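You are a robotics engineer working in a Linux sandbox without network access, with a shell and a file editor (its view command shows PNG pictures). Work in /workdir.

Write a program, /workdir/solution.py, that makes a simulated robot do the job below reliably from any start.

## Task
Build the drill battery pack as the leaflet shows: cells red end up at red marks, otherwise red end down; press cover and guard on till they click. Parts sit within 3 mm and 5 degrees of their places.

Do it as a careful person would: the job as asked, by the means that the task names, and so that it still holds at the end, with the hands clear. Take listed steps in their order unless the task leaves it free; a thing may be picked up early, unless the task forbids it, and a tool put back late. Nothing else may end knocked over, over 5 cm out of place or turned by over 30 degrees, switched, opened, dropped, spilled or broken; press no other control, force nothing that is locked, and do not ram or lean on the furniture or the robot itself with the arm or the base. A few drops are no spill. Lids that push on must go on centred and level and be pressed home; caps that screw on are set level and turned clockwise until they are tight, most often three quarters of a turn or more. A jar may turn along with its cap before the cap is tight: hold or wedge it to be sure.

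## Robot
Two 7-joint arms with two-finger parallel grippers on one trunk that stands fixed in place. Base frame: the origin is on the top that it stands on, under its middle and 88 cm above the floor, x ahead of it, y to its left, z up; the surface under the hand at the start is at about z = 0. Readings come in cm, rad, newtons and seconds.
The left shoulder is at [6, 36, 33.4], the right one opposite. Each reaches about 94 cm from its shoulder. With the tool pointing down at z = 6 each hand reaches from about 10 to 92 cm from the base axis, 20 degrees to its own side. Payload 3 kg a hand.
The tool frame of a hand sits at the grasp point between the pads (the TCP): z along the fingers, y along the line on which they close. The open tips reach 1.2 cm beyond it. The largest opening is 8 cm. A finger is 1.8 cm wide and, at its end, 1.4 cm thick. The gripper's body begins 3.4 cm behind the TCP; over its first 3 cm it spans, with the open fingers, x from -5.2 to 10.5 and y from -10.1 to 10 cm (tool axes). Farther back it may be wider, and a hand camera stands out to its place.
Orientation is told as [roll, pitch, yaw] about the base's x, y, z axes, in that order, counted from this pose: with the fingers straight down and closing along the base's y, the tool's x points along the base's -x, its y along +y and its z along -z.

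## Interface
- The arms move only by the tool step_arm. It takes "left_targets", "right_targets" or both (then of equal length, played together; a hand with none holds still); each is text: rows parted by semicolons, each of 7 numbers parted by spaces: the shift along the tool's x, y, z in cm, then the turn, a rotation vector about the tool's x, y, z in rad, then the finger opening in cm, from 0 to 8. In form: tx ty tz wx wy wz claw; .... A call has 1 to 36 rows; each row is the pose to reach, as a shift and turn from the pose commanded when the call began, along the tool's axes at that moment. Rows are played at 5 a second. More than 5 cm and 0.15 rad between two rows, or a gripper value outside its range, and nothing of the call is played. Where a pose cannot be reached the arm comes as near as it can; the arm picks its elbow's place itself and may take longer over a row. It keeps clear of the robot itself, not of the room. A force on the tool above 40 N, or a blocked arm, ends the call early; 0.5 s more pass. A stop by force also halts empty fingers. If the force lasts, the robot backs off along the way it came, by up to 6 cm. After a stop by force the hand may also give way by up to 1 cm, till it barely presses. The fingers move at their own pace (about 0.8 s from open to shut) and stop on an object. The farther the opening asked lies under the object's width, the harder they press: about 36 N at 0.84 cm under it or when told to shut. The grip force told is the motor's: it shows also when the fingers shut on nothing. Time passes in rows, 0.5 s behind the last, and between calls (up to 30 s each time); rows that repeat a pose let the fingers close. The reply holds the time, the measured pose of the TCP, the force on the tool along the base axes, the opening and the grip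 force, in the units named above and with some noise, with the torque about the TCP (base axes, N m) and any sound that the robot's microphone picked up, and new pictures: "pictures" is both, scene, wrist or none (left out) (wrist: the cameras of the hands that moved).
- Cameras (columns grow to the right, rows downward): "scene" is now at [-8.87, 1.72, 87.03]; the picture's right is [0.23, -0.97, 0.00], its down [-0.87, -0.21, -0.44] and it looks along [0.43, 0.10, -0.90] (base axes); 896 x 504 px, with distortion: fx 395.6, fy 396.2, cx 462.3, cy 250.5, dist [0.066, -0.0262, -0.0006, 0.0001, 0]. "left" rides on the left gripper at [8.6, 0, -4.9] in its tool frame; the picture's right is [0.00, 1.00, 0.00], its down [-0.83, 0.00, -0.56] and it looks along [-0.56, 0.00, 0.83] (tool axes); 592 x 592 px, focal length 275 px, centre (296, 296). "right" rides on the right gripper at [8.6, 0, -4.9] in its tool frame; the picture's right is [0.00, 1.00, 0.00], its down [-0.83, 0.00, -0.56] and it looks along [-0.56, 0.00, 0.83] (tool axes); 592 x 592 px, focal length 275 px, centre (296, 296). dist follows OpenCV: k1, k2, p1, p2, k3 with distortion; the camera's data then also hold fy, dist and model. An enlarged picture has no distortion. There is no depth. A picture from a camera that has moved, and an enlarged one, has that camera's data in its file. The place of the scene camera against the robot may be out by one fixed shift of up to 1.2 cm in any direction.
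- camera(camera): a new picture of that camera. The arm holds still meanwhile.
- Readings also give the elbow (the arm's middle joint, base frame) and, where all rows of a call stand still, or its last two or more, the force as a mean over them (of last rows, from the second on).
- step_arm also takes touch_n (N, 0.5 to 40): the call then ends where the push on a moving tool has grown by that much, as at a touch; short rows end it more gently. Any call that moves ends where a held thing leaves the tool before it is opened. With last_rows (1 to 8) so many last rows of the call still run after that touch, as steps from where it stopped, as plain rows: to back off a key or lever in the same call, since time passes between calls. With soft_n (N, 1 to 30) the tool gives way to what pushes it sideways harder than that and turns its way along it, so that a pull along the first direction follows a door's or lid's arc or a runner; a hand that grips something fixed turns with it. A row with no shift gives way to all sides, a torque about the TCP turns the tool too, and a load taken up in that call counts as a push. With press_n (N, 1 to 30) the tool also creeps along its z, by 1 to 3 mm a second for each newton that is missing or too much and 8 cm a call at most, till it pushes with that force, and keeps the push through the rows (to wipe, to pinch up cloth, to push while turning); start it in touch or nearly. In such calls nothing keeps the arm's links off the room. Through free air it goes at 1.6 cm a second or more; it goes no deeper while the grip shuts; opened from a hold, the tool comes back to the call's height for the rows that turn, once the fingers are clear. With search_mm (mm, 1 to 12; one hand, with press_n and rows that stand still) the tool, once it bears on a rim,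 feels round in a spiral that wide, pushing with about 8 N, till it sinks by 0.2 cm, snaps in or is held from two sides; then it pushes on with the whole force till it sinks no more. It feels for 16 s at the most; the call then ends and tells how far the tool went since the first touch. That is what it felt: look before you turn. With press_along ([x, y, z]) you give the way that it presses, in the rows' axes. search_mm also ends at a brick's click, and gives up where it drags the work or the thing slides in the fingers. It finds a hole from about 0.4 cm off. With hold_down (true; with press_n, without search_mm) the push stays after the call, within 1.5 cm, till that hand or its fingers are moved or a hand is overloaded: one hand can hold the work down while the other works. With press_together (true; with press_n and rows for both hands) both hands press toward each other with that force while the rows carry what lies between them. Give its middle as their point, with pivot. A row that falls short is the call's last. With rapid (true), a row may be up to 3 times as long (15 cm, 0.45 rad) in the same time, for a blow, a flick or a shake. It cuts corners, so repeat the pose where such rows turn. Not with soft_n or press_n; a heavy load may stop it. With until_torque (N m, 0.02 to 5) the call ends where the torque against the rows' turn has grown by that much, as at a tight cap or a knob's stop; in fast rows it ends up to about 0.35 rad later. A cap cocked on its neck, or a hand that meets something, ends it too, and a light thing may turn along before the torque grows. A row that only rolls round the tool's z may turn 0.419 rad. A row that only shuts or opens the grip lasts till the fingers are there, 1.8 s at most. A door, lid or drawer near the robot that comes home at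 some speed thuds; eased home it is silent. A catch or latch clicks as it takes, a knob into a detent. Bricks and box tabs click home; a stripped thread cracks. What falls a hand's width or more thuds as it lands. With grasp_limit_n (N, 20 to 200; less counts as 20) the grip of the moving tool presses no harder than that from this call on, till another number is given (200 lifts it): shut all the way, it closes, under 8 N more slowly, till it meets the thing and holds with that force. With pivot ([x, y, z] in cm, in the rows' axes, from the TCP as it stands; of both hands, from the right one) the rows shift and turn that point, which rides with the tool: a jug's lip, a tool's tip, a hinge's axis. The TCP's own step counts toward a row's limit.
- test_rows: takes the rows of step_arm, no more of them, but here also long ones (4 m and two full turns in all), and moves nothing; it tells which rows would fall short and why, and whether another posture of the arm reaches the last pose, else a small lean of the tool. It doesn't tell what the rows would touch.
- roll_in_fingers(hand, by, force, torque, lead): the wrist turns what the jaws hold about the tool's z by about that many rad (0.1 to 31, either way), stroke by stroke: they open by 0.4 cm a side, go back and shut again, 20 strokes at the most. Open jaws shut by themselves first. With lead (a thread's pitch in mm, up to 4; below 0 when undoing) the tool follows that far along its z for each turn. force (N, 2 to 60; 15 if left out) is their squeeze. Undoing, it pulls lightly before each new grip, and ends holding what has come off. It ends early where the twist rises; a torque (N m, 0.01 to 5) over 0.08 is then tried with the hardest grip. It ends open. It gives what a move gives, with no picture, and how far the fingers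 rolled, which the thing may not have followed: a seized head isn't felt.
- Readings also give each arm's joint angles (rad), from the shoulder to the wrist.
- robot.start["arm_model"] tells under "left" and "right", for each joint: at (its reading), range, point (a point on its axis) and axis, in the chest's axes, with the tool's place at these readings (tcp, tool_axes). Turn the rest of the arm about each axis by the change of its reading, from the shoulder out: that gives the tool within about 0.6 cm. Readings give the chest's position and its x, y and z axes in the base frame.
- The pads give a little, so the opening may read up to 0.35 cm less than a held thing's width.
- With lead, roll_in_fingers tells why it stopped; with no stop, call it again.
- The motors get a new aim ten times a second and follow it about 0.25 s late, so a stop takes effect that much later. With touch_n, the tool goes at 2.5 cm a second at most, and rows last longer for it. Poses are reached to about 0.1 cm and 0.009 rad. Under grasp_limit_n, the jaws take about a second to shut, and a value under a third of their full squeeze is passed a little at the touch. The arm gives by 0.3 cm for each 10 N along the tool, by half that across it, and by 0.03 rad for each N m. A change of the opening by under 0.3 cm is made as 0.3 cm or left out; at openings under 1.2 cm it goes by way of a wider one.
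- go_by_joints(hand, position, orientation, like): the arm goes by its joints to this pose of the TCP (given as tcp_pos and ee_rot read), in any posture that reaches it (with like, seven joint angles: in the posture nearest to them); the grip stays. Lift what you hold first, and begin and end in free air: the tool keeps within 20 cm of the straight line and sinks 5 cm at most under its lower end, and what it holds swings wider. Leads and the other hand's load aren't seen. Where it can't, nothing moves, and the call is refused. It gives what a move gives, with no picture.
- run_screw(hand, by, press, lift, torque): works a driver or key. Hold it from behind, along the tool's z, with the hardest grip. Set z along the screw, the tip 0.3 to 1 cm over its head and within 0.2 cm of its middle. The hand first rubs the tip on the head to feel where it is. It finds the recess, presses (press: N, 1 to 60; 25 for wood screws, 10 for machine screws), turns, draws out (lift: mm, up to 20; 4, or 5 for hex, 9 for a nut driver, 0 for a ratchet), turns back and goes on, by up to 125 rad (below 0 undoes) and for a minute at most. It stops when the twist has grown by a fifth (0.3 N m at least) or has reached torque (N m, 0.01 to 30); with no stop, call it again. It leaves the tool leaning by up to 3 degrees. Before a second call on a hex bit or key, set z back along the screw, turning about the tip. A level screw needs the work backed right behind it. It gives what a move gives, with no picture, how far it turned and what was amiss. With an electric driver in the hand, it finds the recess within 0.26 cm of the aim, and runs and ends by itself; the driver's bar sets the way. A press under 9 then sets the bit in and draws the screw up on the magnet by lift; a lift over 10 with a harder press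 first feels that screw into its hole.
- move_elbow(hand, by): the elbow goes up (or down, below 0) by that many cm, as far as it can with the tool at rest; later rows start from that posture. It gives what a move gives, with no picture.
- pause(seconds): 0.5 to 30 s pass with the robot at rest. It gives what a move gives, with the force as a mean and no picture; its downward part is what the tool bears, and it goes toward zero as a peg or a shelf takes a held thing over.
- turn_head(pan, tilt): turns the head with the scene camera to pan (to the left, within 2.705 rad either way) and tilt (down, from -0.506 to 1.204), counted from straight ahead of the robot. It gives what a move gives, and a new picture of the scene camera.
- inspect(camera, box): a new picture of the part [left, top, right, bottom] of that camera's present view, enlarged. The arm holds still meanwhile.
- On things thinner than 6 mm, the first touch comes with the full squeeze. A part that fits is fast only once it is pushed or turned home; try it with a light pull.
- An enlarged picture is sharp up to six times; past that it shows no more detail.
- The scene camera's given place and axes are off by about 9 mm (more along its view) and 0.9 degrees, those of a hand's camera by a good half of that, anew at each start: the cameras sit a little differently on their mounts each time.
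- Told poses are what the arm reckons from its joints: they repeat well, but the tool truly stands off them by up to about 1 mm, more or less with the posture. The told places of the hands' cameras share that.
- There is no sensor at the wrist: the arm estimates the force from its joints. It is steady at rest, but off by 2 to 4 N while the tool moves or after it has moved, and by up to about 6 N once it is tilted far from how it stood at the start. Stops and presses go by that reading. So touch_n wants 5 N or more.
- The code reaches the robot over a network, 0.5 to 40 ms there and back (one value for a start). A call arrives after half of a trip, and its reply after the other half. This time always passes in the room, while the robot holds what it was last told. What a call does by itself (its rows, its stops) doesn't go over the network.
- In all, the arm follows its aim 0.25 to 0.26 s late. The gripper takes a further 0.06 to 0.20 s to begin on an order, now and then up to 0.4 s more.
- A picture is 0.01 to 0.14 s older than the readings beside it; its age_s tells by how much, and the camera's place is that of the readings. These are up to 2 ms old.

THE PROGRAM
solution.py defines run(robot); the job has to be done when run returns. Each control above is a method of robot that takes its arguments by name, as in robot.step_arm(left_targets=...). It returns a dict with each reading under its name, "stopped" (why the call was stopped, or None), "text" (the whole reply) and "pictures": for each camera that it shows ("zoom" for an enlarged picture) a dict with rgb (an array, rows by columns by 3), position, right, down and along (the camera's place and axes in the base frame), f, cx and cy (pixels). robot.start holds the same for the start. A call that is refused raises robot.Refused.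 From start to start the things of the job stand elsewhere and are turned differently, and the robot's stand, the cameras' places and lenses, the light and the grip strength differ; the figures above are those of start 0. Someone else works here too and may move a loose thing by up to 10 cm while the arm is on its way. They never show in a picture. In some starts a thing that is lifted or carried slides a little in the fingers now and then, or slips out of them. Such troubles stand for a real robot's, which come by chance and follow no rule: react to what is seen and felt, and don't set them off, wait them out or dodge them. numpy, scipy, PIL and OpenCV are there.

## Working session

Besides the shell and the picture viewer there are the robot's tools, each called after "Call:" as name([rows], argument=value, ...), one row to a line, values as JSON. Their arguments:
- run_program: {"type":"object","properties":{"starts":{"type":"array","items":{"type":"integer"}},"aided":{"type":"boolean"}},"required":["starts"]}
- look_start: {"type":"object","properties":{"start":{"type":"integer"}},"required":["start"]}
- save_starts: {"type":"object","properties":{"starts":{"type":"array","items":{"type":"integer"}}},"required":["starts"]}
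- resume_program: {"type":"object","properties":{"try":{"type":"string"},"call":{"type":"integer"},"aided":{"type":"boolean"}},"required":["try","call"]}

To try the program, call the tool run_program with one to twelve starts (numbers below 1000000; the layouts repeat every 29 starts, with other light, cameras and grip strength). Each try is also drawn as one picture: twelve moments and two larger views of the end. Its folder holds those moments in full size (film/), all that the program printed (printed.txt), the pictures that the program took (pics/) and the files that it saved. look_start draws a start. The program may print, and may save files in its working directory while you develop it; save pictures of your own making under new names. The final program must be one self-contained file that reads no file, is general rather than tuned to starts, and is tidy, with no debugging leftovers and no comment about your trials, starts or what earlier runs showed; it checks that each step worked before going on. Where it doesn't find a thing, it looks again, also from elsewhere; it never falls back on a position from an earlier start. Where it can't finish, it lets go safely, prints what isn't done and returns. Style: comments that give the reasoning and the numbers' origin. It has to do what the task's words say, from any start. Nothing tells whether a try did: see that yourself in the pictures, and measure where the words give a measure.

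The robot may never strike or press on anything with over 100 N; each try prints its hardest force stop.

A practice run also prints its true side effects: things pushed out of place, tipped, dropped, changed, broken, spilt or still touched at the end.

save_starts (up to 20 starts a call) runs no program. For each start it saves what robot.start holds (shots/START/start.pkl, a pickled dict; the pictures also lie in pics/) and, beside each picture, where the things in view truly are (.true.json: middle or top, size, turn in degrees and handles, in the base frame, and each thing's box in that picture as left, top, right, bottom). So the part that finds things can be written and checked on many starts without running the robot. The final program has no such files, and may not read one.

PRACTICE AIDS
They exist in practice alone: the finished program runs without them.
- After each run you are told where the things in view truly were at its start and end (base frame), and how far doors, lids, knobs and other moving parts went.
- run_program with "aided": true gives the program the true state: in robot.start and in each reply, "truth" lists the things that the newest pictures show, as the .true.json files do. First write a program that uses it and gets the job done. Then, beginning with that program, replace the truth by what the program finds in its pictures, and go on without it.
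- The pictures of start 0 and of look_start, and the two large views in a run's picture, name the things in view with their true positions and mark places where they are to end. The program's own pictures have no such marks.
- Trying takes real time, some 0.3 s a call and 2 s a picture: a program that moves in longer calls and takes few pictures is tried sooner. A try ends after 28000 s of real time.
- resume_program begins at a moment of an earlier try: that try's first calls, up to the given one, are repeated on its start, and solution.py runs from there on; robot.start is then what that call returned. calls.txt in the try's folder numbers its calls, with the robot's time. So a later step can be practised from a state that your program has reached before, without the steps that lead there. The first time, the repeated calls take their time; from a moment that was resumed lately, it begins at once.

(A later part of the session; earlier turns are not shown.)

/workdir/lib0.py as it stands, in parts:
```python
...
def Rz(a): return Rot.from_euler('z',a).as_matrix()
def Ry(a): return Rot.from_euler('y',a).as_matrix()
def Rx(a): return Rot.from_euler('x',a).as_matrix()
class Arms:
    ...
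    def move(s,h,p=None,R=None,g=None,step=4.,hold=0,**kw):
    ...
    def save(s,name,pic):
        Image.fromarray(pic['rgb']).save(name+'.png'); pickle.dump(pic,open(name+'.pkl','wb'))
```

View /workdir/tmp/a.png

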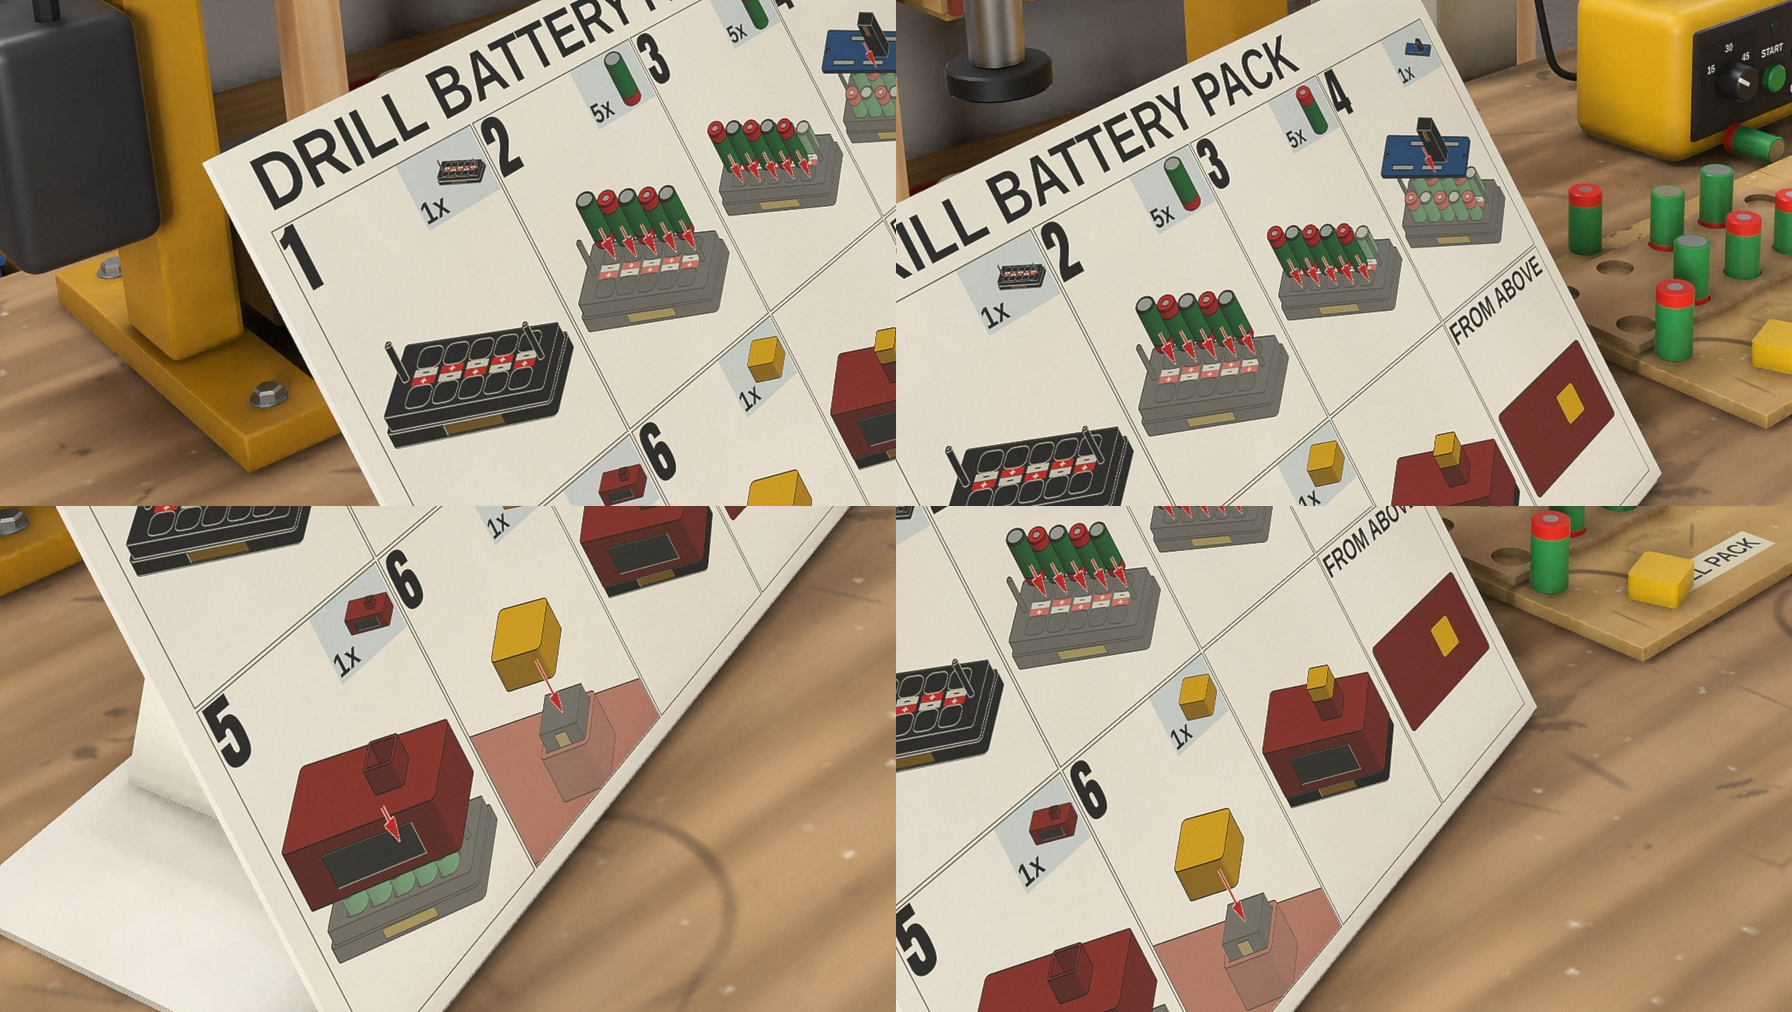

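View /workdir/tmp/b.png

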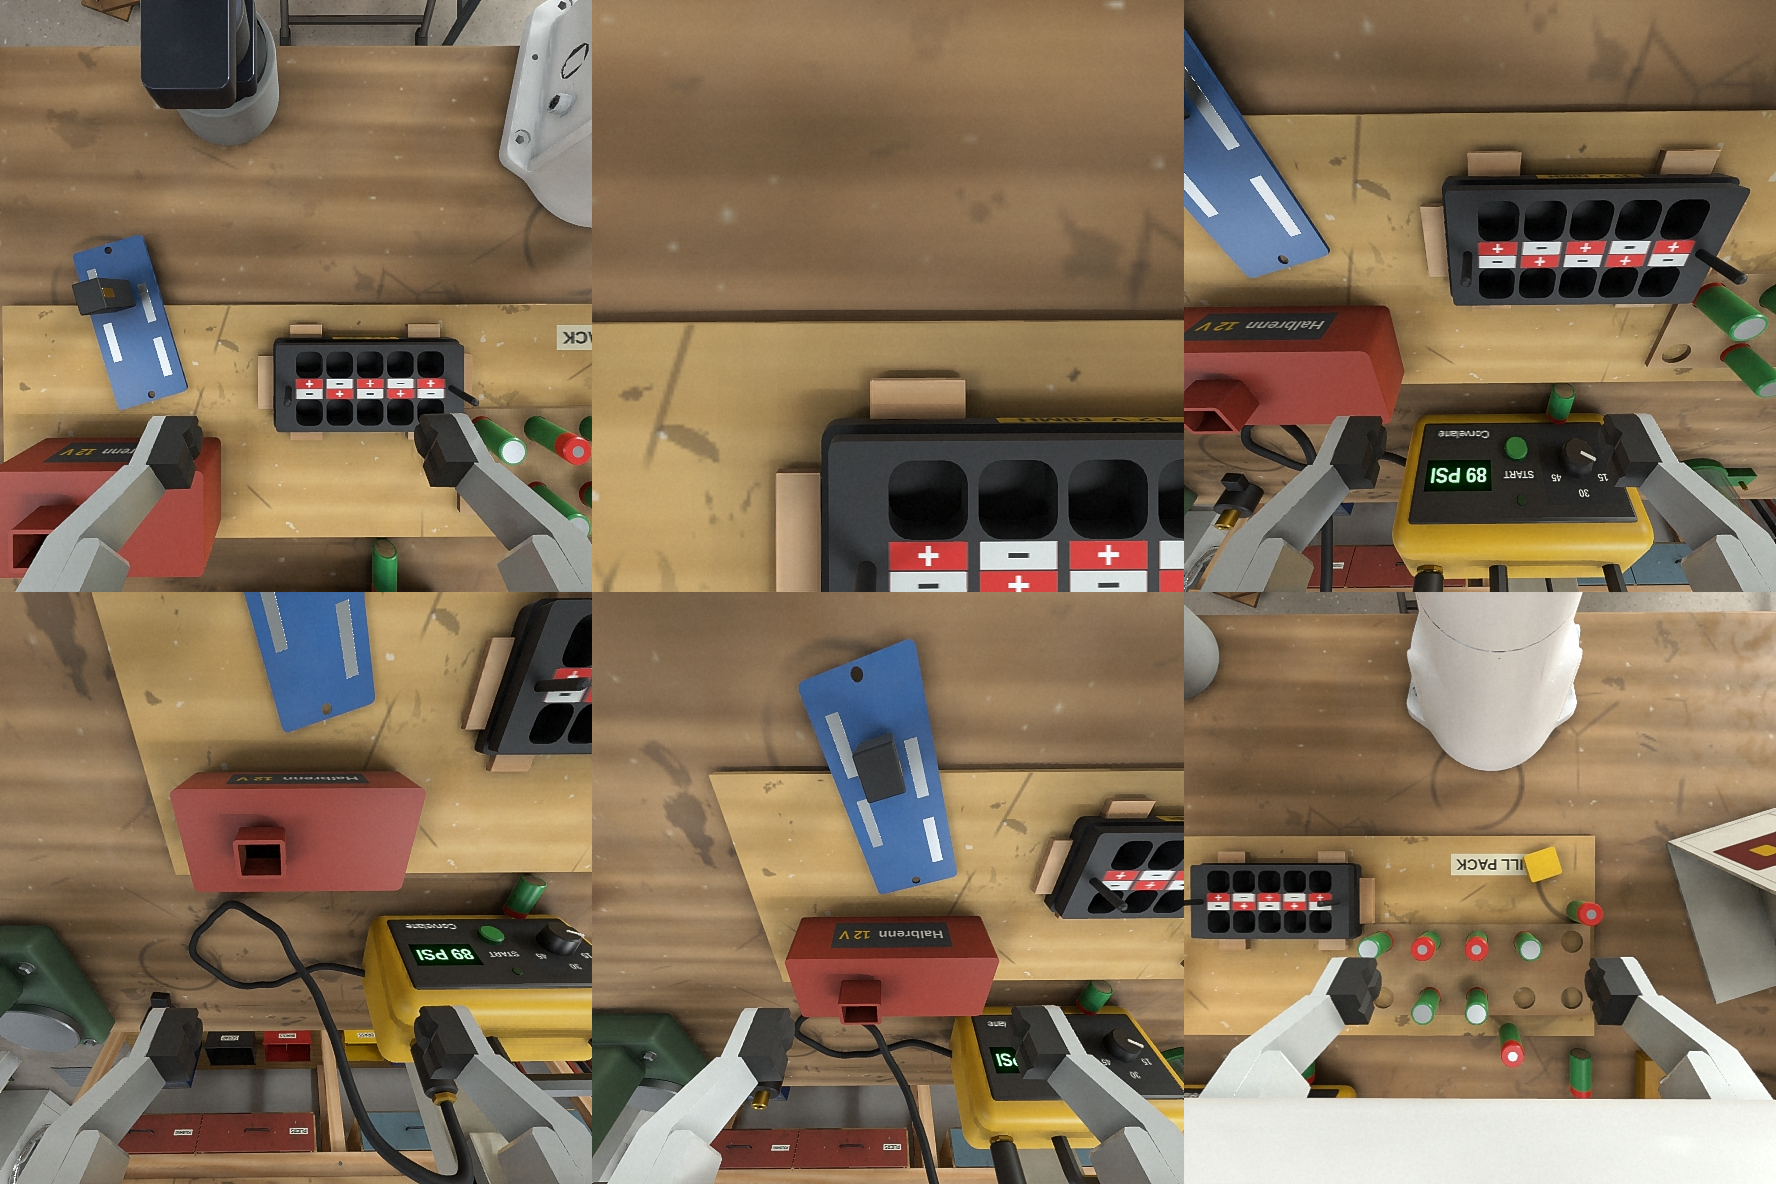

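```bash
cd /workdir
python3 -c "
import pickle,numpy as np,re
from scipy.spatial.transform import Rotation as Rot
R0=np.diag([-1.,1,-1])
np.set_printoptions(precision=3,suppress=True,linewidth=200)
for s in range(29):
    d=pickle.load(open(f'shots/{s}/start.pkl','rb'))
    o=[]
    for h in ('left','right'):
        p=d['pictures'][h]; R=Rot.from_euler('xyz',d[h+'_ee_rot']).as_matrix()@R0
        o.append('%s %s f%.1f c%.1f %s %s'%(R.T@(p['position']-d[h+'_tcp_pos']),R.T@p['along'],p['f'],p['cx'],p.get('dist'),p['rgb'].shape[:2]))
    print(s,*o,d['chest position'])
"; python3 -c "
import pickle
from PIL import Image
W=Image.new('RGB',(296*6,296*4))
for i in range(24):
    d=pickle.load(open(f'/workdir/shots/{i}/start.pkl','rb'))
    W.paste(Image.fromarray(d['pictures']['left']['rgb']).resize((296,296),Image.LANCZOS),((i%6)*296,(i//6)*296))
W.save('/workdir/tmp/a.png')"
```

```text
0 [ 8.55   0.047 -4.97 ] [-0.563 -0.001  0.827] f274.6 c296.0 None (592, 592) [ 8.71 -0.07 -4.9 ] [-0.563  0.     0.827] f274.6 c296.0 None (592, 592) [-0.01, 0.0, 33.4]
1 [ 8.54  0.05 -4.95] [-0.562  0.001  0.827] f274.6 c296.0 None (592, 592) [ 8.63 -0.08 -4.89] [-0.562  0.001  0.827] f274.6 c296.0 None (592, 592) [-0.01, -0.01, 33.4]
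2 [ 8.53   0.033 -5.01 ] [-0.563 -0.002  0.827] f274.6 c296.0 None (592, 592) [ 8.7  -0.02 -4.9 ] [-0.563 -0.002  0.827] f274.6 c296.0 None (592, 592) [0.0, -0.01, 33.4]
3 [ 8.54  -0.013 -4.99 ] [-0.563 -0.001  0.827] f274.6 c296.0 None (592, 592) [ 8.84  0.04 -4.78] [-0.563 -0.001  0.826] f274.6 c296.0 None (592, 592) [0.01, -0.0, 33.4]
4 [ 8.575  0.06  -5.012] [-0.561  0.001  0.828] f274.6 c296.0 None (592, 592) [ 8.64 -0.1  -4.9 ] [-0.562  0.002  0.827] f274.6 c296.0 None (592, 592) [-0.01, -0.0, 33.4]
5 [ 8.5   -0.036 -4.967] [-0.563  0.     0.827] f274.6 c296.0 None (592, 592) [ 8.68  0.04 -4.91] [-0.562  0.001  0.827] f274.6 c296.0 None (592, 592) [-0.0, 0.01, 33.38]
6 [ 8.52 -0.06 -5.02] [-0.562 -0.001  0.827] f274.6 c296.0 None (592, 592) [ 8.69   0.076 -4.887] [-0.562 -0.002  0.827] f274.6 c296.0 None (592, 592) [0.0, -0.01, 33.4]
7 [ 8.5    0.067 -5.007] [-0.562  0.001  0.827] f274.6 c296.0 None (592, 592) [ 8.71  -0.062 -4.88 ] [-0.562  0.001  0.827] f274.6 c296.0 None (592, 592) [-0.01, 0.01, 33.4]
8 [ 8.5  -0.02 -5.  ] [-0.562 -0.002  0.827] f274.6 c296.0 None (592, 592) [ 8.7   0.04 -4.89] [-0.562 -0.001  0.827] f274.6 c296.0 None (592, 592) [-0.01, 0.02, 33.4]
9 [ 8.55  0.03 -4.99] [-0.563  0.001  0.827] f274.6 c296.0 None (592, 592) [ 8.66 -0.06 -4.89] [-0.563  0.001  0.827] f274.6 c296.0 None (592, 592) [0.02, 0.02, 33.39]
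10 [ 8.55   0.003 -4.97 ] [-0.563  0.002  0.827] f274.6 c296.0 None (592, 592) [ 8.7  -0.01 -4.89] [-0.562  0.002  0.827] f274.6 c296.0 None (592, 592) [0.01, 0.01, 33.4]
11 [ 8.54  0.07 -5.  ] [-0.563  0.     0.826] f274.6 c296.0 None (592, 592) [ 8.63 -0.13 -4.84] [-0.564  0.     0.826] f274.6 c296.0 None (592, 592) [-0.0, 0.01, 33.4]
12 [ 8.68  -0.003 -5.   ] [-0.563 -0.001  0.827] f274.6 c296.0 None (592, 592) [ 8.51  0.04 -4.89] [-0.563 -0.001  0.826] f274.6 c296.0 None (592, 592) [0.01, 0.01, 33.4]
13 [ 8.52  -0.063 -5.01 ] [-0.562 -0.     0.827] f274.6 c296.0 None (592, 592) [ 8.67  0.11 -4.89] [-0.562  0.001  0.827] f274.6 c296.0 None (592, 592) [-0.0, -0.0, 33.39]
14 [ 8.58  0.08 -5.01] [-0.562 -0.     0.827] f274.6 c296.0 None (592, 592) [ 8.64 -0.11 -4.87] [-0.563  0.     0.827] f274.6 c296.0 None (592, 592) [0.01, -0.0, 33.41]
15 [ 8.61  0.08 -4.96] [-0.563  0.001  0.826] f274.6 c296.0 None (592, 592) [ 8.56 -0.11 -4.91] [-0.563  0.001  0.826] f274.6 c296.0 None (592, 592) [0.01, 0.01, 33.4]
16 [ 8.56  -0.103 -5.04 ] [-0.563 -0.001  0.827] f274.6 c296.0 None (592, 592) [ 8.64  0.12 -4.87] [-0.563 -0.001  0.826] f274.6 c296.0 None (592, 592) [-0.01, 0.0, 33.4]
17 [ 8.52 -0.04 -4.99] [-0.562  0.001  0.827] f274.6 c296.0 None (592, 592) [ 8.65   0.06  -4.897] [-0.561 -0.     0.828] f274.6 c296.0 None (592, 592) [0.0, 0.01, 33.39]
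18 [ 8.53 -0.06 -4.99] [-0.561  0.     0.828] f274.6 c296.0 None (592, 592) [ 8.66   0.053 -4.91 ] [-0.561  0.     0.828] f274.6 c296.0 None (592, 592) [-0.01, -0.0, 33.41]
19 [ 8.52  -0.033 -4.99 ] [-0.564 -0.003  0.826] f274.6 c296.0 None (592, 592) [ 8.69  0.04 -4.88] [-0.565 -0.002  0.826] f274.6 c296.0 None (592, 592) [0.02, -0.01, 33.42]
20 [ 8.69 -0.02 -4.99] [-0.564 -0.     0.826] f274.6 c296.0 None (592, 592) [ 8.51  0.01 -4.89] [-0.564  0.     0.826] f274.6 c296.0 None (592, 592) [0.01, 0.01, 33.39]
21 [ 8.55 -0.09 -5.02] [-0.561  0.     0.828] f274.6 c296.0 None (592, 592) [ 8.62  0.11 -4.89] [-0.561  0.001  0.828] f274.6 c296.0 None (592, 592) [0.01, -0.0, 33.4]
22 [ 8.55  -0.07  -4.953] [-0.562  0.001  0.827] f274.6 c296.0 None (592, 592) [ 8.63  0.11 -4.9 ] [-0.562  0.001  0.827] f274.6 c296.0 None (592, 592) [-0.01, -0.0, 33.4]
23 [ 8.65  -0.074 -4.995] [-0.563  0.001  0.826] f274.6 c296.0 None (592, 592) [ 8.535  0.076 -4.886] [-0.563  0.001  0.827] f274.6 c296.0 None (592, 592) [0.0, 0.01, 33.4]
24 [ 8.55  0.   -5.  ] [-0.562  0.002  0.827] f274.6 c296.0 None (592, 592) [ 8.68 -0.02 -4.9 ] [-0.562  0.001  0.827] f274.6 c296.0 None (592, 592) [0.01, -0.02, 33.41]
25 [ 8.6   -0.07  -4.983] [-0.563  0.001  0.827] f274.6 c296.0 None (592, 592) [ 8.61  0.08 -4.9 ] [-0.563  0.001  0.827] f274.6 c296.0 None (592, 592) [0.01, 0.01, 33.41]
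26 [ 8.67  -0.01  -5.007] [-0.563  0.001  0.827] f274.6 c296.0 None (592, 592) [ 8.51 -0.02 -4.9 ] [-0.564  0.     0.826] f274.6 c296.0 None (592, 592) [-0.0, -0.01, 33.4]
27 [ 8.51  -0.054 -5.01 ] [-0.563  0.001  0.827] f274.6 c296.0 None (592, 592) [ 8.71  0.05 -4.89] [-0.562  0.001  0.827] f274.6 c296.0 None (592, 592) [0.01, -0.04, 33.39]
28 [ 8.671 -0.095 -5.023] [-0.561 -0.001  0.828] f274.6 c296.0 None (592, 592) [ 8.51  0.09 -4.9 ] [-0.561 -0.     0.828] f274.6 c296.0 None (592, 592) [0.0, -0.01, 33.4]
```

View /workdir/tmp/a.png

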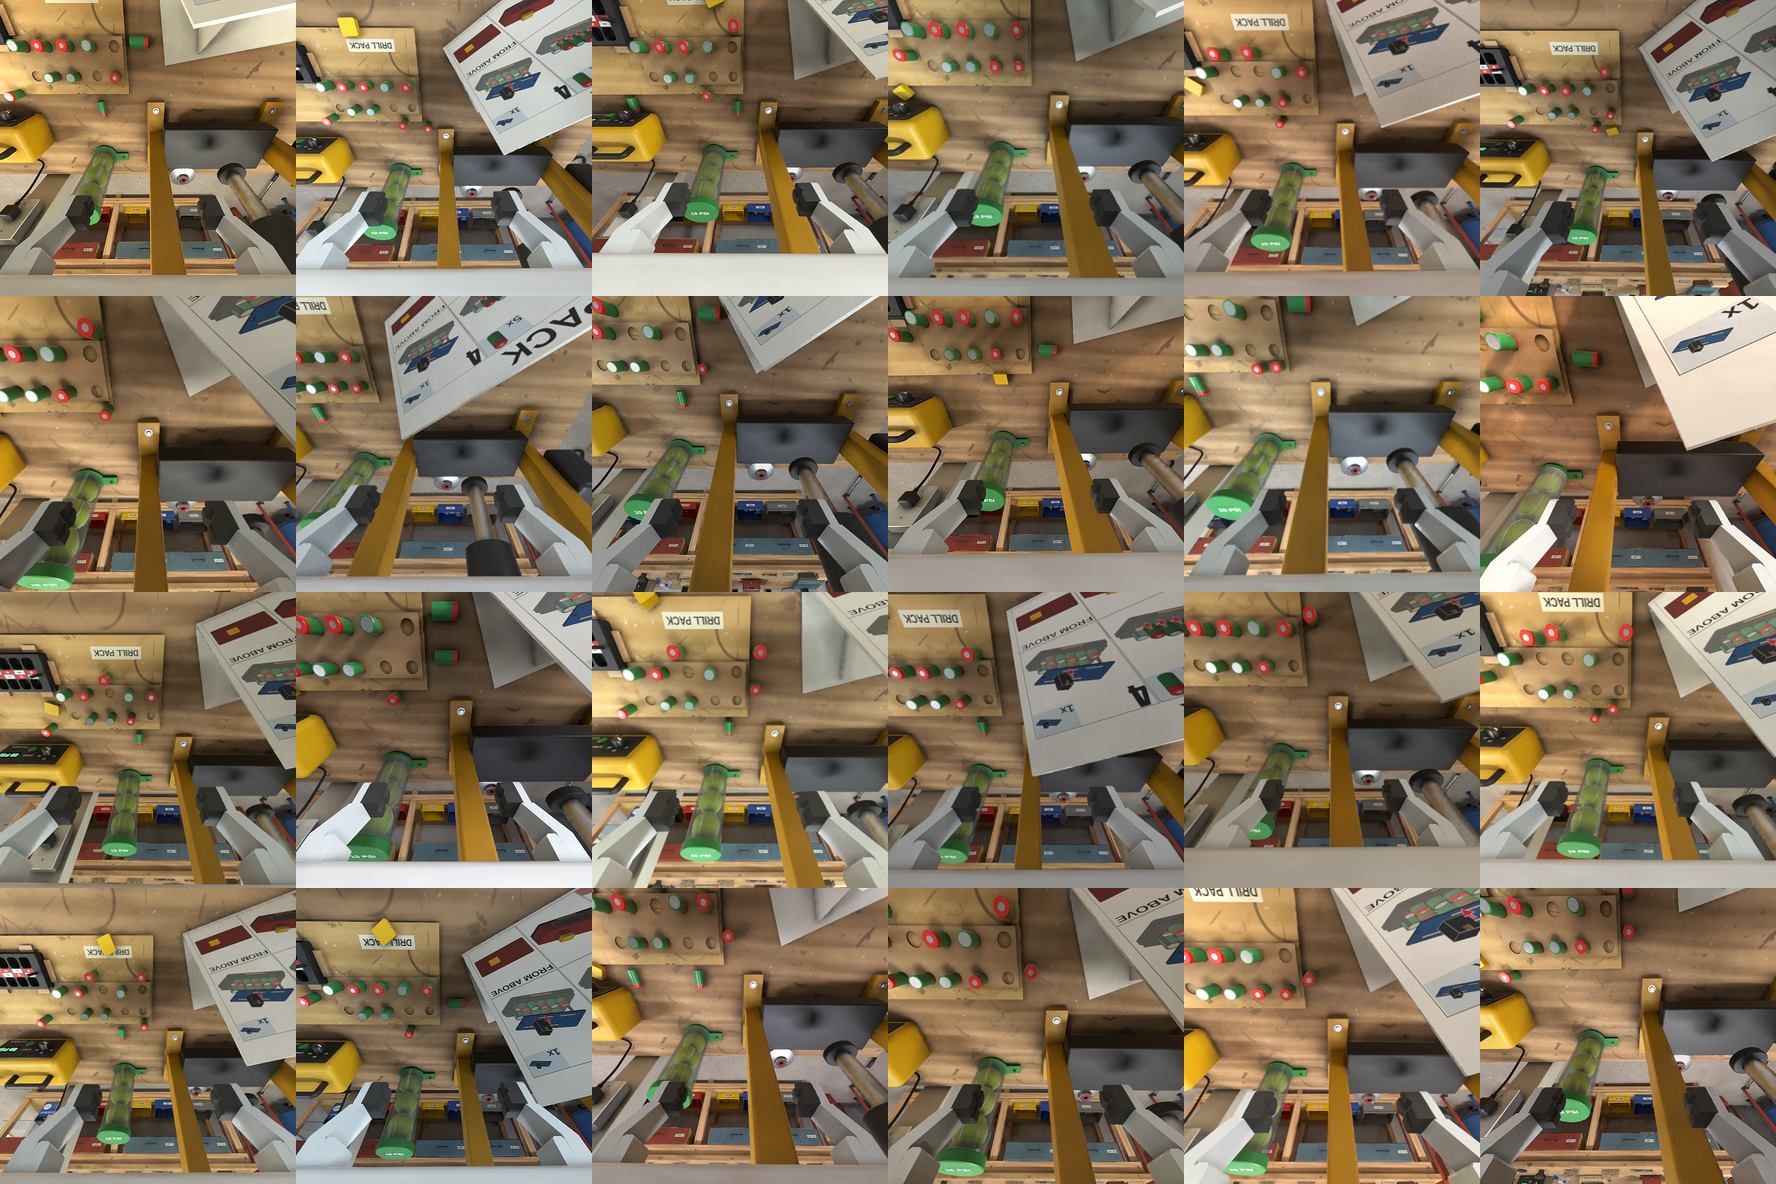

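```bash
cd /workdir && cat lib0.py > solution.py; cat >> solution.py <<'EOF'
CAM=np.array([8.6,0,-4.9]); AL=np.array([-.5627,0,.8267])
def look(A,h,target,dist,yaw,pitch,name,zoom=None):
    R=Rz(yaw)@Ry(pitch)@R0
    p=np.array(target)-R@AL*dist-R@CAM
    r=A.move(h,p,R,pictures='wrist'); pic=r['pictures'][h]; pic['tcp']=r[h+'_tcp_pos']; pic['rot']=r[h+'_ee_rot']; pic['cmd']=(p,R); pic['hand']=h; pic['q']=r[h+'_joint angles']
    A.save(name,pic)
    print(name,np.round(p,2),r[h+'_tcp_pos'],np.round(R.T@(pic['position']-p),3))
    if zoom:
        z=A.r.inspect(camera=h,box=[296-zoom,296-zoom,296+zoom,296+zoom])['pictures']['zoom']; z['hand']=h; A.save(name+'z',z)
    return r
def run(robot):
    A=Arms(robot)
    print([t for t in robot.start['truth'] if 'case' in t['name'] or 'board' in t['name']])
    A.move('right',[40,0,35])
    C=[27.8,13,3.3]
    k=0
    for yaw,pitch,dist in [(0,.597,20),(0,.2,20),(0,0,20),(.8,.3,20),(1.5,.3,20),(-.7,.3,20),(-1.2,.4,22),(0,.597,28),(0,.9,22)]:
        r=look(A,'right',C,dist,yaw,pitch,'case%d'%k,130); k+=1
    print([t for t in r['truth'] if 'case' in t['name'] or 'board' in t['name']])
    k=0
    for yaw,pitch,dist in [(0,.597,22),(0,.1,22),(.8,.3,22),(1.5,.1,22),(-.7,.3,22)]:
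        r=look(A,'right',[22.2,-9.1,2],dist,yaw,pitch,'plate%d'%k,120); k+=1
    k=0
    for yaw,pitch,dist in [(0,.597,24),(0,.0,24),(.8,.2,24),(-.7,.2,24)]:
        r=look(A,'right',[37.4,-9.2,5],dist,yaw,pitch,'cover%d'%k,130); k+=1
    A.move('right',[35,-15,30],R0)
    A.move('left',[35,35,35],R0)
    k=0
    for yaw,pitch,dist in [(0,.597,20),(0,.2,20),(-.8,.3,20),(-1.5,.3,20),(.7,.3,20),(0,.597,28)]:
        r=look(A,'left',C,dist,yaw,pitch,'lcase%d'%k); k+=1
    k=0
    for yaw,pitch,dist in [(0,.597,25),(-.8,.3,25),(-1.2,.2,25)]:
        r=look(A,'left',[30,38,2],dist,yaw,pitch,'tray%d'%k,130); k+=1
    # the left hand seen by the right one
    A.move('left',[35,20,30],R0)
    Rs=Rx(1.0)@Rz(np.pi/2)@Ry(.597)@R0
    k=0
    for Rl,g in [(R0,8),(Rz(-np.pi/2)@R0,8),(Rz(-np.pi/2)@R0,2.2)]:
        A.move('left',[35,20,30],Rl,g=g,hold=4)
        Rr=Rx(1.3)@Rz(np.pi/2)@Ry(.597)@R0
        p=np.array([35,20,37])-Rr@AL*32-Rr@CAM
        r=A.move('right',p,Rr,pictures='both'); pic=r['pictures']['right']; pic['other']=(r['left_tcp_pos'],r['left_ee_rot']); A.save('hand%d'%k,pic); print(r['text'])
        z=robot.inspect(camera='right',box=[146,146,446,446])['pictures']['zoom']; z['other']=pic['other']; A.save('hand%dz'%k,z); k+=1
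EOF
```

```text
(no output)
```

Call:
run_program(starts=[2], aided=true)

```text
start 2: the program ran to its end; ended at 89 s after 61 calls; force stops 0; side effects: none; picture: runs/006_start2/film.png
truly, at the start (base frame, cm): pack cell middle [28.9, 45.4, 3.1], turned -98.0 degrees; pack cell middle [32.3, 39.6, 3.1], turned 90.0 degrees; pack cell middle [32.3, 34.4, 3.1], turned -90.0 degrees; pack cell middle [32.3, 29.2, 3.1], turned -90.0 degrees; pack cell middle [32.3, 24.0, 3.1], turned 90.0 degrees; pack cell middle [47.0, 45.9, 1.1], turned 90.0 degrees; pack cell middle [42.6, 37.9, 3.1], turned -40.0 degrees; pack cell middle [38.5, 34.4, 3.1], turned 90.0 degrees; pack cell middle [38.5, 29.2, 3.1], turned 90.0 degrees; pack cell middle [46.0, 14.9, 1.1], turned 89.0 degrees; link plate middle [22.2, -9.1, 3.2], turned -164.0 degrees; pack cover middle [37.4, -9.2, 4.5], turned -90.0 degrees; contact guard middle [23.9, 41.4, 1.7], turned 108.0 degrees; tire inflator plug middle [69.7, 15.0, 20.0], turned -90.0 degrees; tire inflator air chuck middle [54.0, 2.0, 14.3], turned -90.0 degrees; ball pressurizer cap middle [65.0, 37.0, 22.8], turned 90.0 degrees
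truly, at the end (base frame, cm): pack cell middle [28.9, 45.4, 3.1], turned -98.0 degrees; pack cell middle [32.3, 39.6, 3.1], turned 90.0 degrees; pack cell middle [32.3, 34.4, 3.1], turned -90.0 degrees; pack cell middle [32.3, 29.2, 3.1], turned -90.0 degrees; pack cell middle [32.3, 24.0, 3.1], turned 90.0 degrees; pack cell middle [47.0, 45.9, 1.1], turned 90.0 degrees; pack cell middle [42.6, 37.9, 3.1], turned -40.0 degrees; pack cell middle [38.5, 34.4, 3.1], turned 90.0 degrees; pack cell middle [38.5, 29.2, 3.1], turned 90.0 degrees; pack cell middle [46.0, 14.9, 1.1], turned 89.0 degrees; link plate middle [22.2, -9.1, 3.2], turned -164.0 degrees; pack cover middle [37.4, -9.2, 4.5], turned -90.0 degrees; contact guard middle [23.9, 41.4, 1.7], turned 108.0 degrees; tire inflator pressure dial middle [47.2, 15.5, 6.0], turned to 0.0 degrees (shut 0.0, open 120.0); tire inflator start button middle [47.9, 10.0, 4.8], slid to -0.0 (shut 0.0, open 0.4); tire inflator air chuck middle [54.0, 2.0, 14.3], turned -90.0 degrees
truly, parts that move: hydraulic press ram slides from 0 (shut) to 70 (open) mm: 0 at the start, 0 to 0 on the way, 0 at the end; tire inflator pressure dial turns from 0 (shut) to 120 (open) degrees: 0 at the start, 0 to 0 on the way, 0 at the end; tire inflator start button slides from 0 (shut) to 4 (open) mm: -0 at the start, -0 to -0 on the way, -0 at the end
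]
tray2 [29.19 40.07 18.54] [29.34, 39.49, 18.62] [ 7.804 -0.886 -5.469]
time: 80.0
left_tcp_pos: [37.99, 20.09, 29.43]
left_ee_rot: [0.024, 0.015, 0.133]
left_contact_force: [-1.1, -0.8, -2.1]
left_torque: [-0.02, -0.07, 0.13]
left_opening: 8.0
left_grasp_force: 0.1
left_joint angles: [1.262, -0.728, -0.757, 2.665, -0.534, 1.141, 1.035]
left_elbow: [6.4, 53.49, 61.01]
right_tcp_pos: [35.01, -1.12, 47.43]
right_ee_rot: [-0.009, -0.703, 1.581]
right_contact_force: [2.3, -1.6, -0.6]
right_torque: [0.03, 0.26, 0.14]
right_opening: 8.0
right_grasp_force: 0.1
right_joint angles: [1.276, -0.681, -0.445, 2.496, 0.251, 0.742, -0.874]
right_elbow: [5.3, -50.48, 62.59]
right joints allow a turn about the tool's z of: [3.316, -3.665]
chest position: [0.0, -0.01, 33.4]
chest axes: [[1.0, 0.0, 0.0], [0.0, 1.0, 0.0], [0.0, 0.0, 1.0]]
time: 85.0
left_tcp_pos: [38.01, 20.11, 29.41]
left_ee_rot: [-0.014, 0.028, -1.436]
left_contact_force: [-1.3, -0.5, -0.3]
left_mean force: [-1.24, -0.58, -0.28]
left_torque: [0.0, -0.11, 0.02]
left_opening: 8.0
left_grasp_force: 0.1
left_joint angles: [1.55, -0.969, -0.976, 2.632, -0.782, 1.328, -0.321]
left_elbow: [12.29, 59.59, 55.1]
right_tcp_pos: [35.0, -1.14, 47.4]
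right_ee_rot: [-0.005, -0.703, 1.576]
right_contact_force: [2.3, -1.5, -1.5]
right_mean force: [2.4, -1.36, -1.53]
right_torque: [0.09, 0.27, 0.12]
right_opening: 8.0
right_grasp_force: 0.0
right_joint angles: [1.276, -0.682, -0.443, 2.498, 0.253, 0.74, -0.871]
right_elbow: [5.3, -50.62, 62.61]
right joints allow a turn about the tool's z of: [3.316, -3.665]
chest position: [0.0, -0.01, 33.4]
chest axes: [[1.0, 0.0, 0.0], [0.0, 1.0, 0.0], [0.0, 0.0, 1.0]]
time: 88.5
left_tcp_pos: [38.0, 20.1, 29.41]
left_ee_rot: [-0.014, 0.028, -1.436]
left_contact_force: [-1.1, -0.6, -0.2]
left_mean force: [-1.24, -0.6, -0.24]
left_torque: [0.0, -0.09, 0.02]
left_opening: 2.15
left_grasp_force: 0.1
left_joint angles: [1.55, -0.969, -0.976, 2.632, -0.782, 1.328, -0.321]
left_elbow: [12.29, 59.59, 55.1]
right_tcp_pos: [34.99, -1.14, 47.4]
right_ee_rot: [-0.005, -0.703, 1.576]
right_contact_force: [2.4, -1.7, -1.7]
right_mean force: [2.42, -1.37, -1.53]
right_torque: [0.11, 0.26, 0.14]
right_opening: 8.0
right_grasp_force: 0.1
right_joint angles: [1.276, -0.682, -0.443, 2.498, 0.253, 0.74, -0.871]
right_elbow: [5.3, -50.62, 62.61]
right joints allow a turn about the tool's z of: [3.316, -3.665]
chest position: [0.0, -0.01, 33.4]
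chest axes: [[1.0, 0.0, 0.0], [0.0, 1.0, 0.0], [0.0, 0.0, 1.0]]
```

```bash
cd /workdir/runs/006_start2 && head -40 printed.txt | cut -c1-700; cat > /workdir/mont.py <<'EOF'
import sys
from PIL import Image
def mont(files,out,cols=3,size=None):
    ims=[Image.open(f).convert('RGB') if isinstance(f,str) else Image.fromarray(f) for f in files]
    if size: ims=[i.resize((size,int(size*i.size[1]/i.size[0])),Image.LANCZOS) for i in ims]
    w=max(i.size[0] for i in ims);h=max(i.size[1] for i in ims)
    W=Image.new('RGB',(w*min(cols,len(ims)),h*((len(ims)+cols-1)//cols)))
    for i,m in enumerate(ims): W.paste(m,((i%cols)*w,(i//cols)*h))
    W.save(out)
if __name__=='__main__': mont(sys.argv[3:],'/workdir/tmp/a.png',int(sys.argv[1]),int(sys.argv[2]) or None)
EOF
python3 /workdir/mont.py 3 0 case0z.png case3z.png plate0z.png plate3z.png cover1z.png hand1.png
```

```text
[]
case0 [32.15 13.   14.41] [32.14, 13.01, 14.43] [ 8.686  0.01  -4.817]
case1 [27.51 13.   15.23] [27.59, 12.96, 15.27] [ 8.654 -0.06  -4.889]
case2 [25.15 13.   14.93] [25.21, 12.98, 14.93] [ 8.646 -0.02  -4.906]
case3 [28.43 13.65 15.2 ] [28.43, 13.6, 15.19] [ 8.692  0.031 -4.849]
case4 [27.86 13.9  15.2 ] [27.89, 13.91, 15.24] [ 8.634  0.074 -4.961]
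case5 [28.49 12.42 15.2 ] [28.56, 12.42, 15.23] [ 8.627e+00 -7.000e-03 -4.901e+00]
case6 [28.41 11.42 17.01] [28.43, 11.42, 17.06] [ 8.63  -0.075 -4.939]
case7 [32.14 13.   22.41] [32.15, 12.99, 22.45] [ 8.695 -0.04  -4.822]
case8 [35.86 13.   14.52] [35.91, 13.03, 14.56] [ 8.68   0.    -4.859]
[{'name': 'battery job board', 'centre': [31.8, 13.0, 0.8], 'size': [69.0, 22.4, 1.6], 'yaw': -90.0, 'tilt': 0, 'foot_top_z': [0.0, 1.6]}, {'name': 'battery case', 'centre': [27.8, 13.0, 3.8], 'size': [17.0, 8.2, 5.7], 'yaw': -90.0, 'tilt': 0, 'foot_top_z': [0.9, 6.6]}]
plate0 [26.54 -9.1  15.11] [26.58, -8.99, 15.15] [ 8.707  0.12  -4.887]
plate1 [19.77 -9.1  15.6 ] [19.78, -9.02, 15.65] [ 8.716  0.06  -4.876]
plate2 [22.42 -8.87 15.81] [22.42, -8.86, 15.85] [ 8.692  0.053 -4.92 ]
plate3 [ 22.03 -11.53  15.6 ] [22.0, -11.52, 15.63] [ 8.633  0.105 -4.904]
plate4 [22.44 -9.3  15.81] [22.46, -9.28, 15.82] [ 8.674e+00 -1.000e-03 -4.853e+00]
cover0 [41.74 -9.2  20.11] [41.8, -9.23, 20.1] [ 8.665 -0.01  -4.879]
cover1 [32.5  -9.2  19.94] [32.52, -9.2, 19.99] [ 8.705 -0.04  -4.889]
cover2 [ 36.12 -10.52  20.62] [36.13, -10.54, 20.58] [ 8.699  0.017 -4.861]
cover3 [35.99 -8.02 20.62] [36.0, -7.97, 20.62] [ 8.715 -0.038 -4.827]
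lcase0 [32.15 13.   14.41] [32.14, 12.98, 14.43] [ 8.59   0.04  -5.015]
lcase1 [27.51 13.   15.23] [27.5, 12.98, 15.21] [ 8.525 -0.04  -4.956]
lcase2 [28.43 12.35 15.2 ] [28.43, 12.31, 15.22] [ 8.562  0.071 -5.046]
lcase3 [27.86 12.1  15.2 ] [27.9, 12.02, 15.17] [ 8.561  0.161 -4.984]
lcase4 [28.49 13.58 15.2 ] [28.5, 13.56, 15.23] [ 8.539 -0.11  -5.033]
lcase5 [32.14 13.   22.41] [32.26, 13.02, 22.44] [ 8.509  0.04  -5.082]
tray0 [34.34 38.   18.11] [34.25, 37.96, 18.11] [ 8.637 -0.04  -4.983]
tray1 [29.61 38.4  18.68] [29.62, 38.4, 18.68] [ 8.583  0.07  -4.977]
tray2 [29.19 40.07 18.54] [29.34, 39.49, 18.62] [ 7.804 -0.886 -5.469]
time: 80.0
left_tcp_pos: [37.99, 20.09, 29.43]
left_ee_rot: [0.024, 0.015, 0.133]
left_contact_force: [-1.1, -0.8, -2.1]
left_torque: [-0.02, -0.07, 0.13]
left_opening: 8.0
left_grasp_force: 0.1
left_joint angles: [1.262, -0.728, -0.757, 2.665, -0.534, 1.141, 1.035]
left_elbow: [6.4, 53.49, 61.01]
right_tcp_pos: [35.01, -1.12, 47.43]
right_ee_rot: [-0.009, -0.703, 1.581]
```

View /workdir/tmp/a.png

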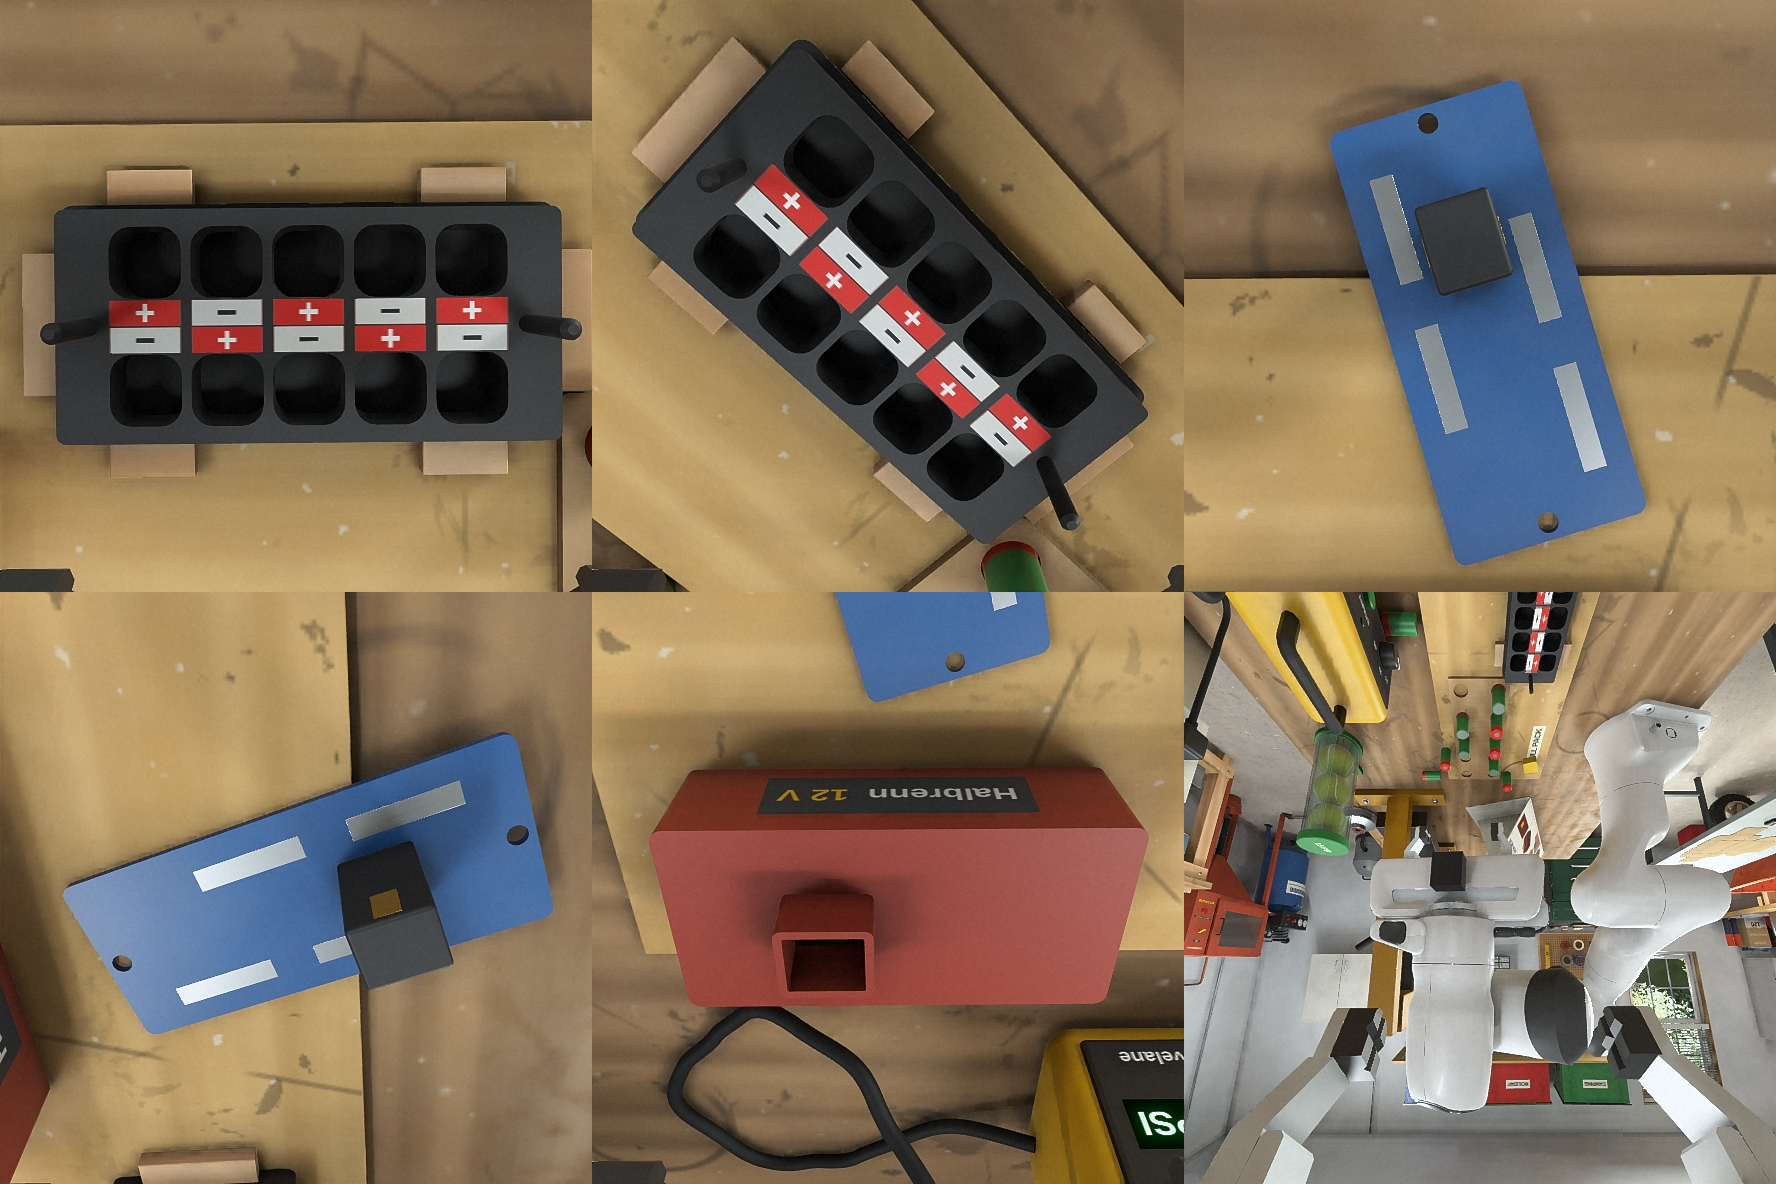

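```bash
cd /workdir/runs/006_start2 && python3 /workdir/mont.py 3 0 hand0z.png hand1z.png hand2z.png; python3 -c "
import pickle
for k in range(2):
    p=pickle.load(open(f'hand{k}z.pkl','rb')); print({a:b for a,b in p.items() if a!='rgb'})"
```

```text
{'position': array([ 34.93, -10.86,  45.56]), 'right': array([-1.    , -0.0016, -0.0053]), 'down': array([-0.0055,  0.2682,  0.9634]), 'along': array([-1.000e-04,  9.634e-01, -2.682e-01]), 'f': 541.9, 'cx': 296.0, 'cy': 296.0, 'age_s': 0.02, 'other': ([37.99, 20.09, 29.43], [0.024, 0.015, 0.133])}
{'position': array([ 34.92, -10.87,  45.56]), 'right': array([-1.e+00, -5.e-04, -5.e-03]), 'down': array([-0.0049,  0.268 ,  0.9635]), 'along': array([ 9.000e-04,  9.635e-01, -2.680e-01]), 'f': 541.9, 'cx': 296.0, 'cy': 296.0, 'age_s': 0.033, 'other': ([38.01, 20.11, 29.41], [-0.014, 0.028, -1.436])}
```

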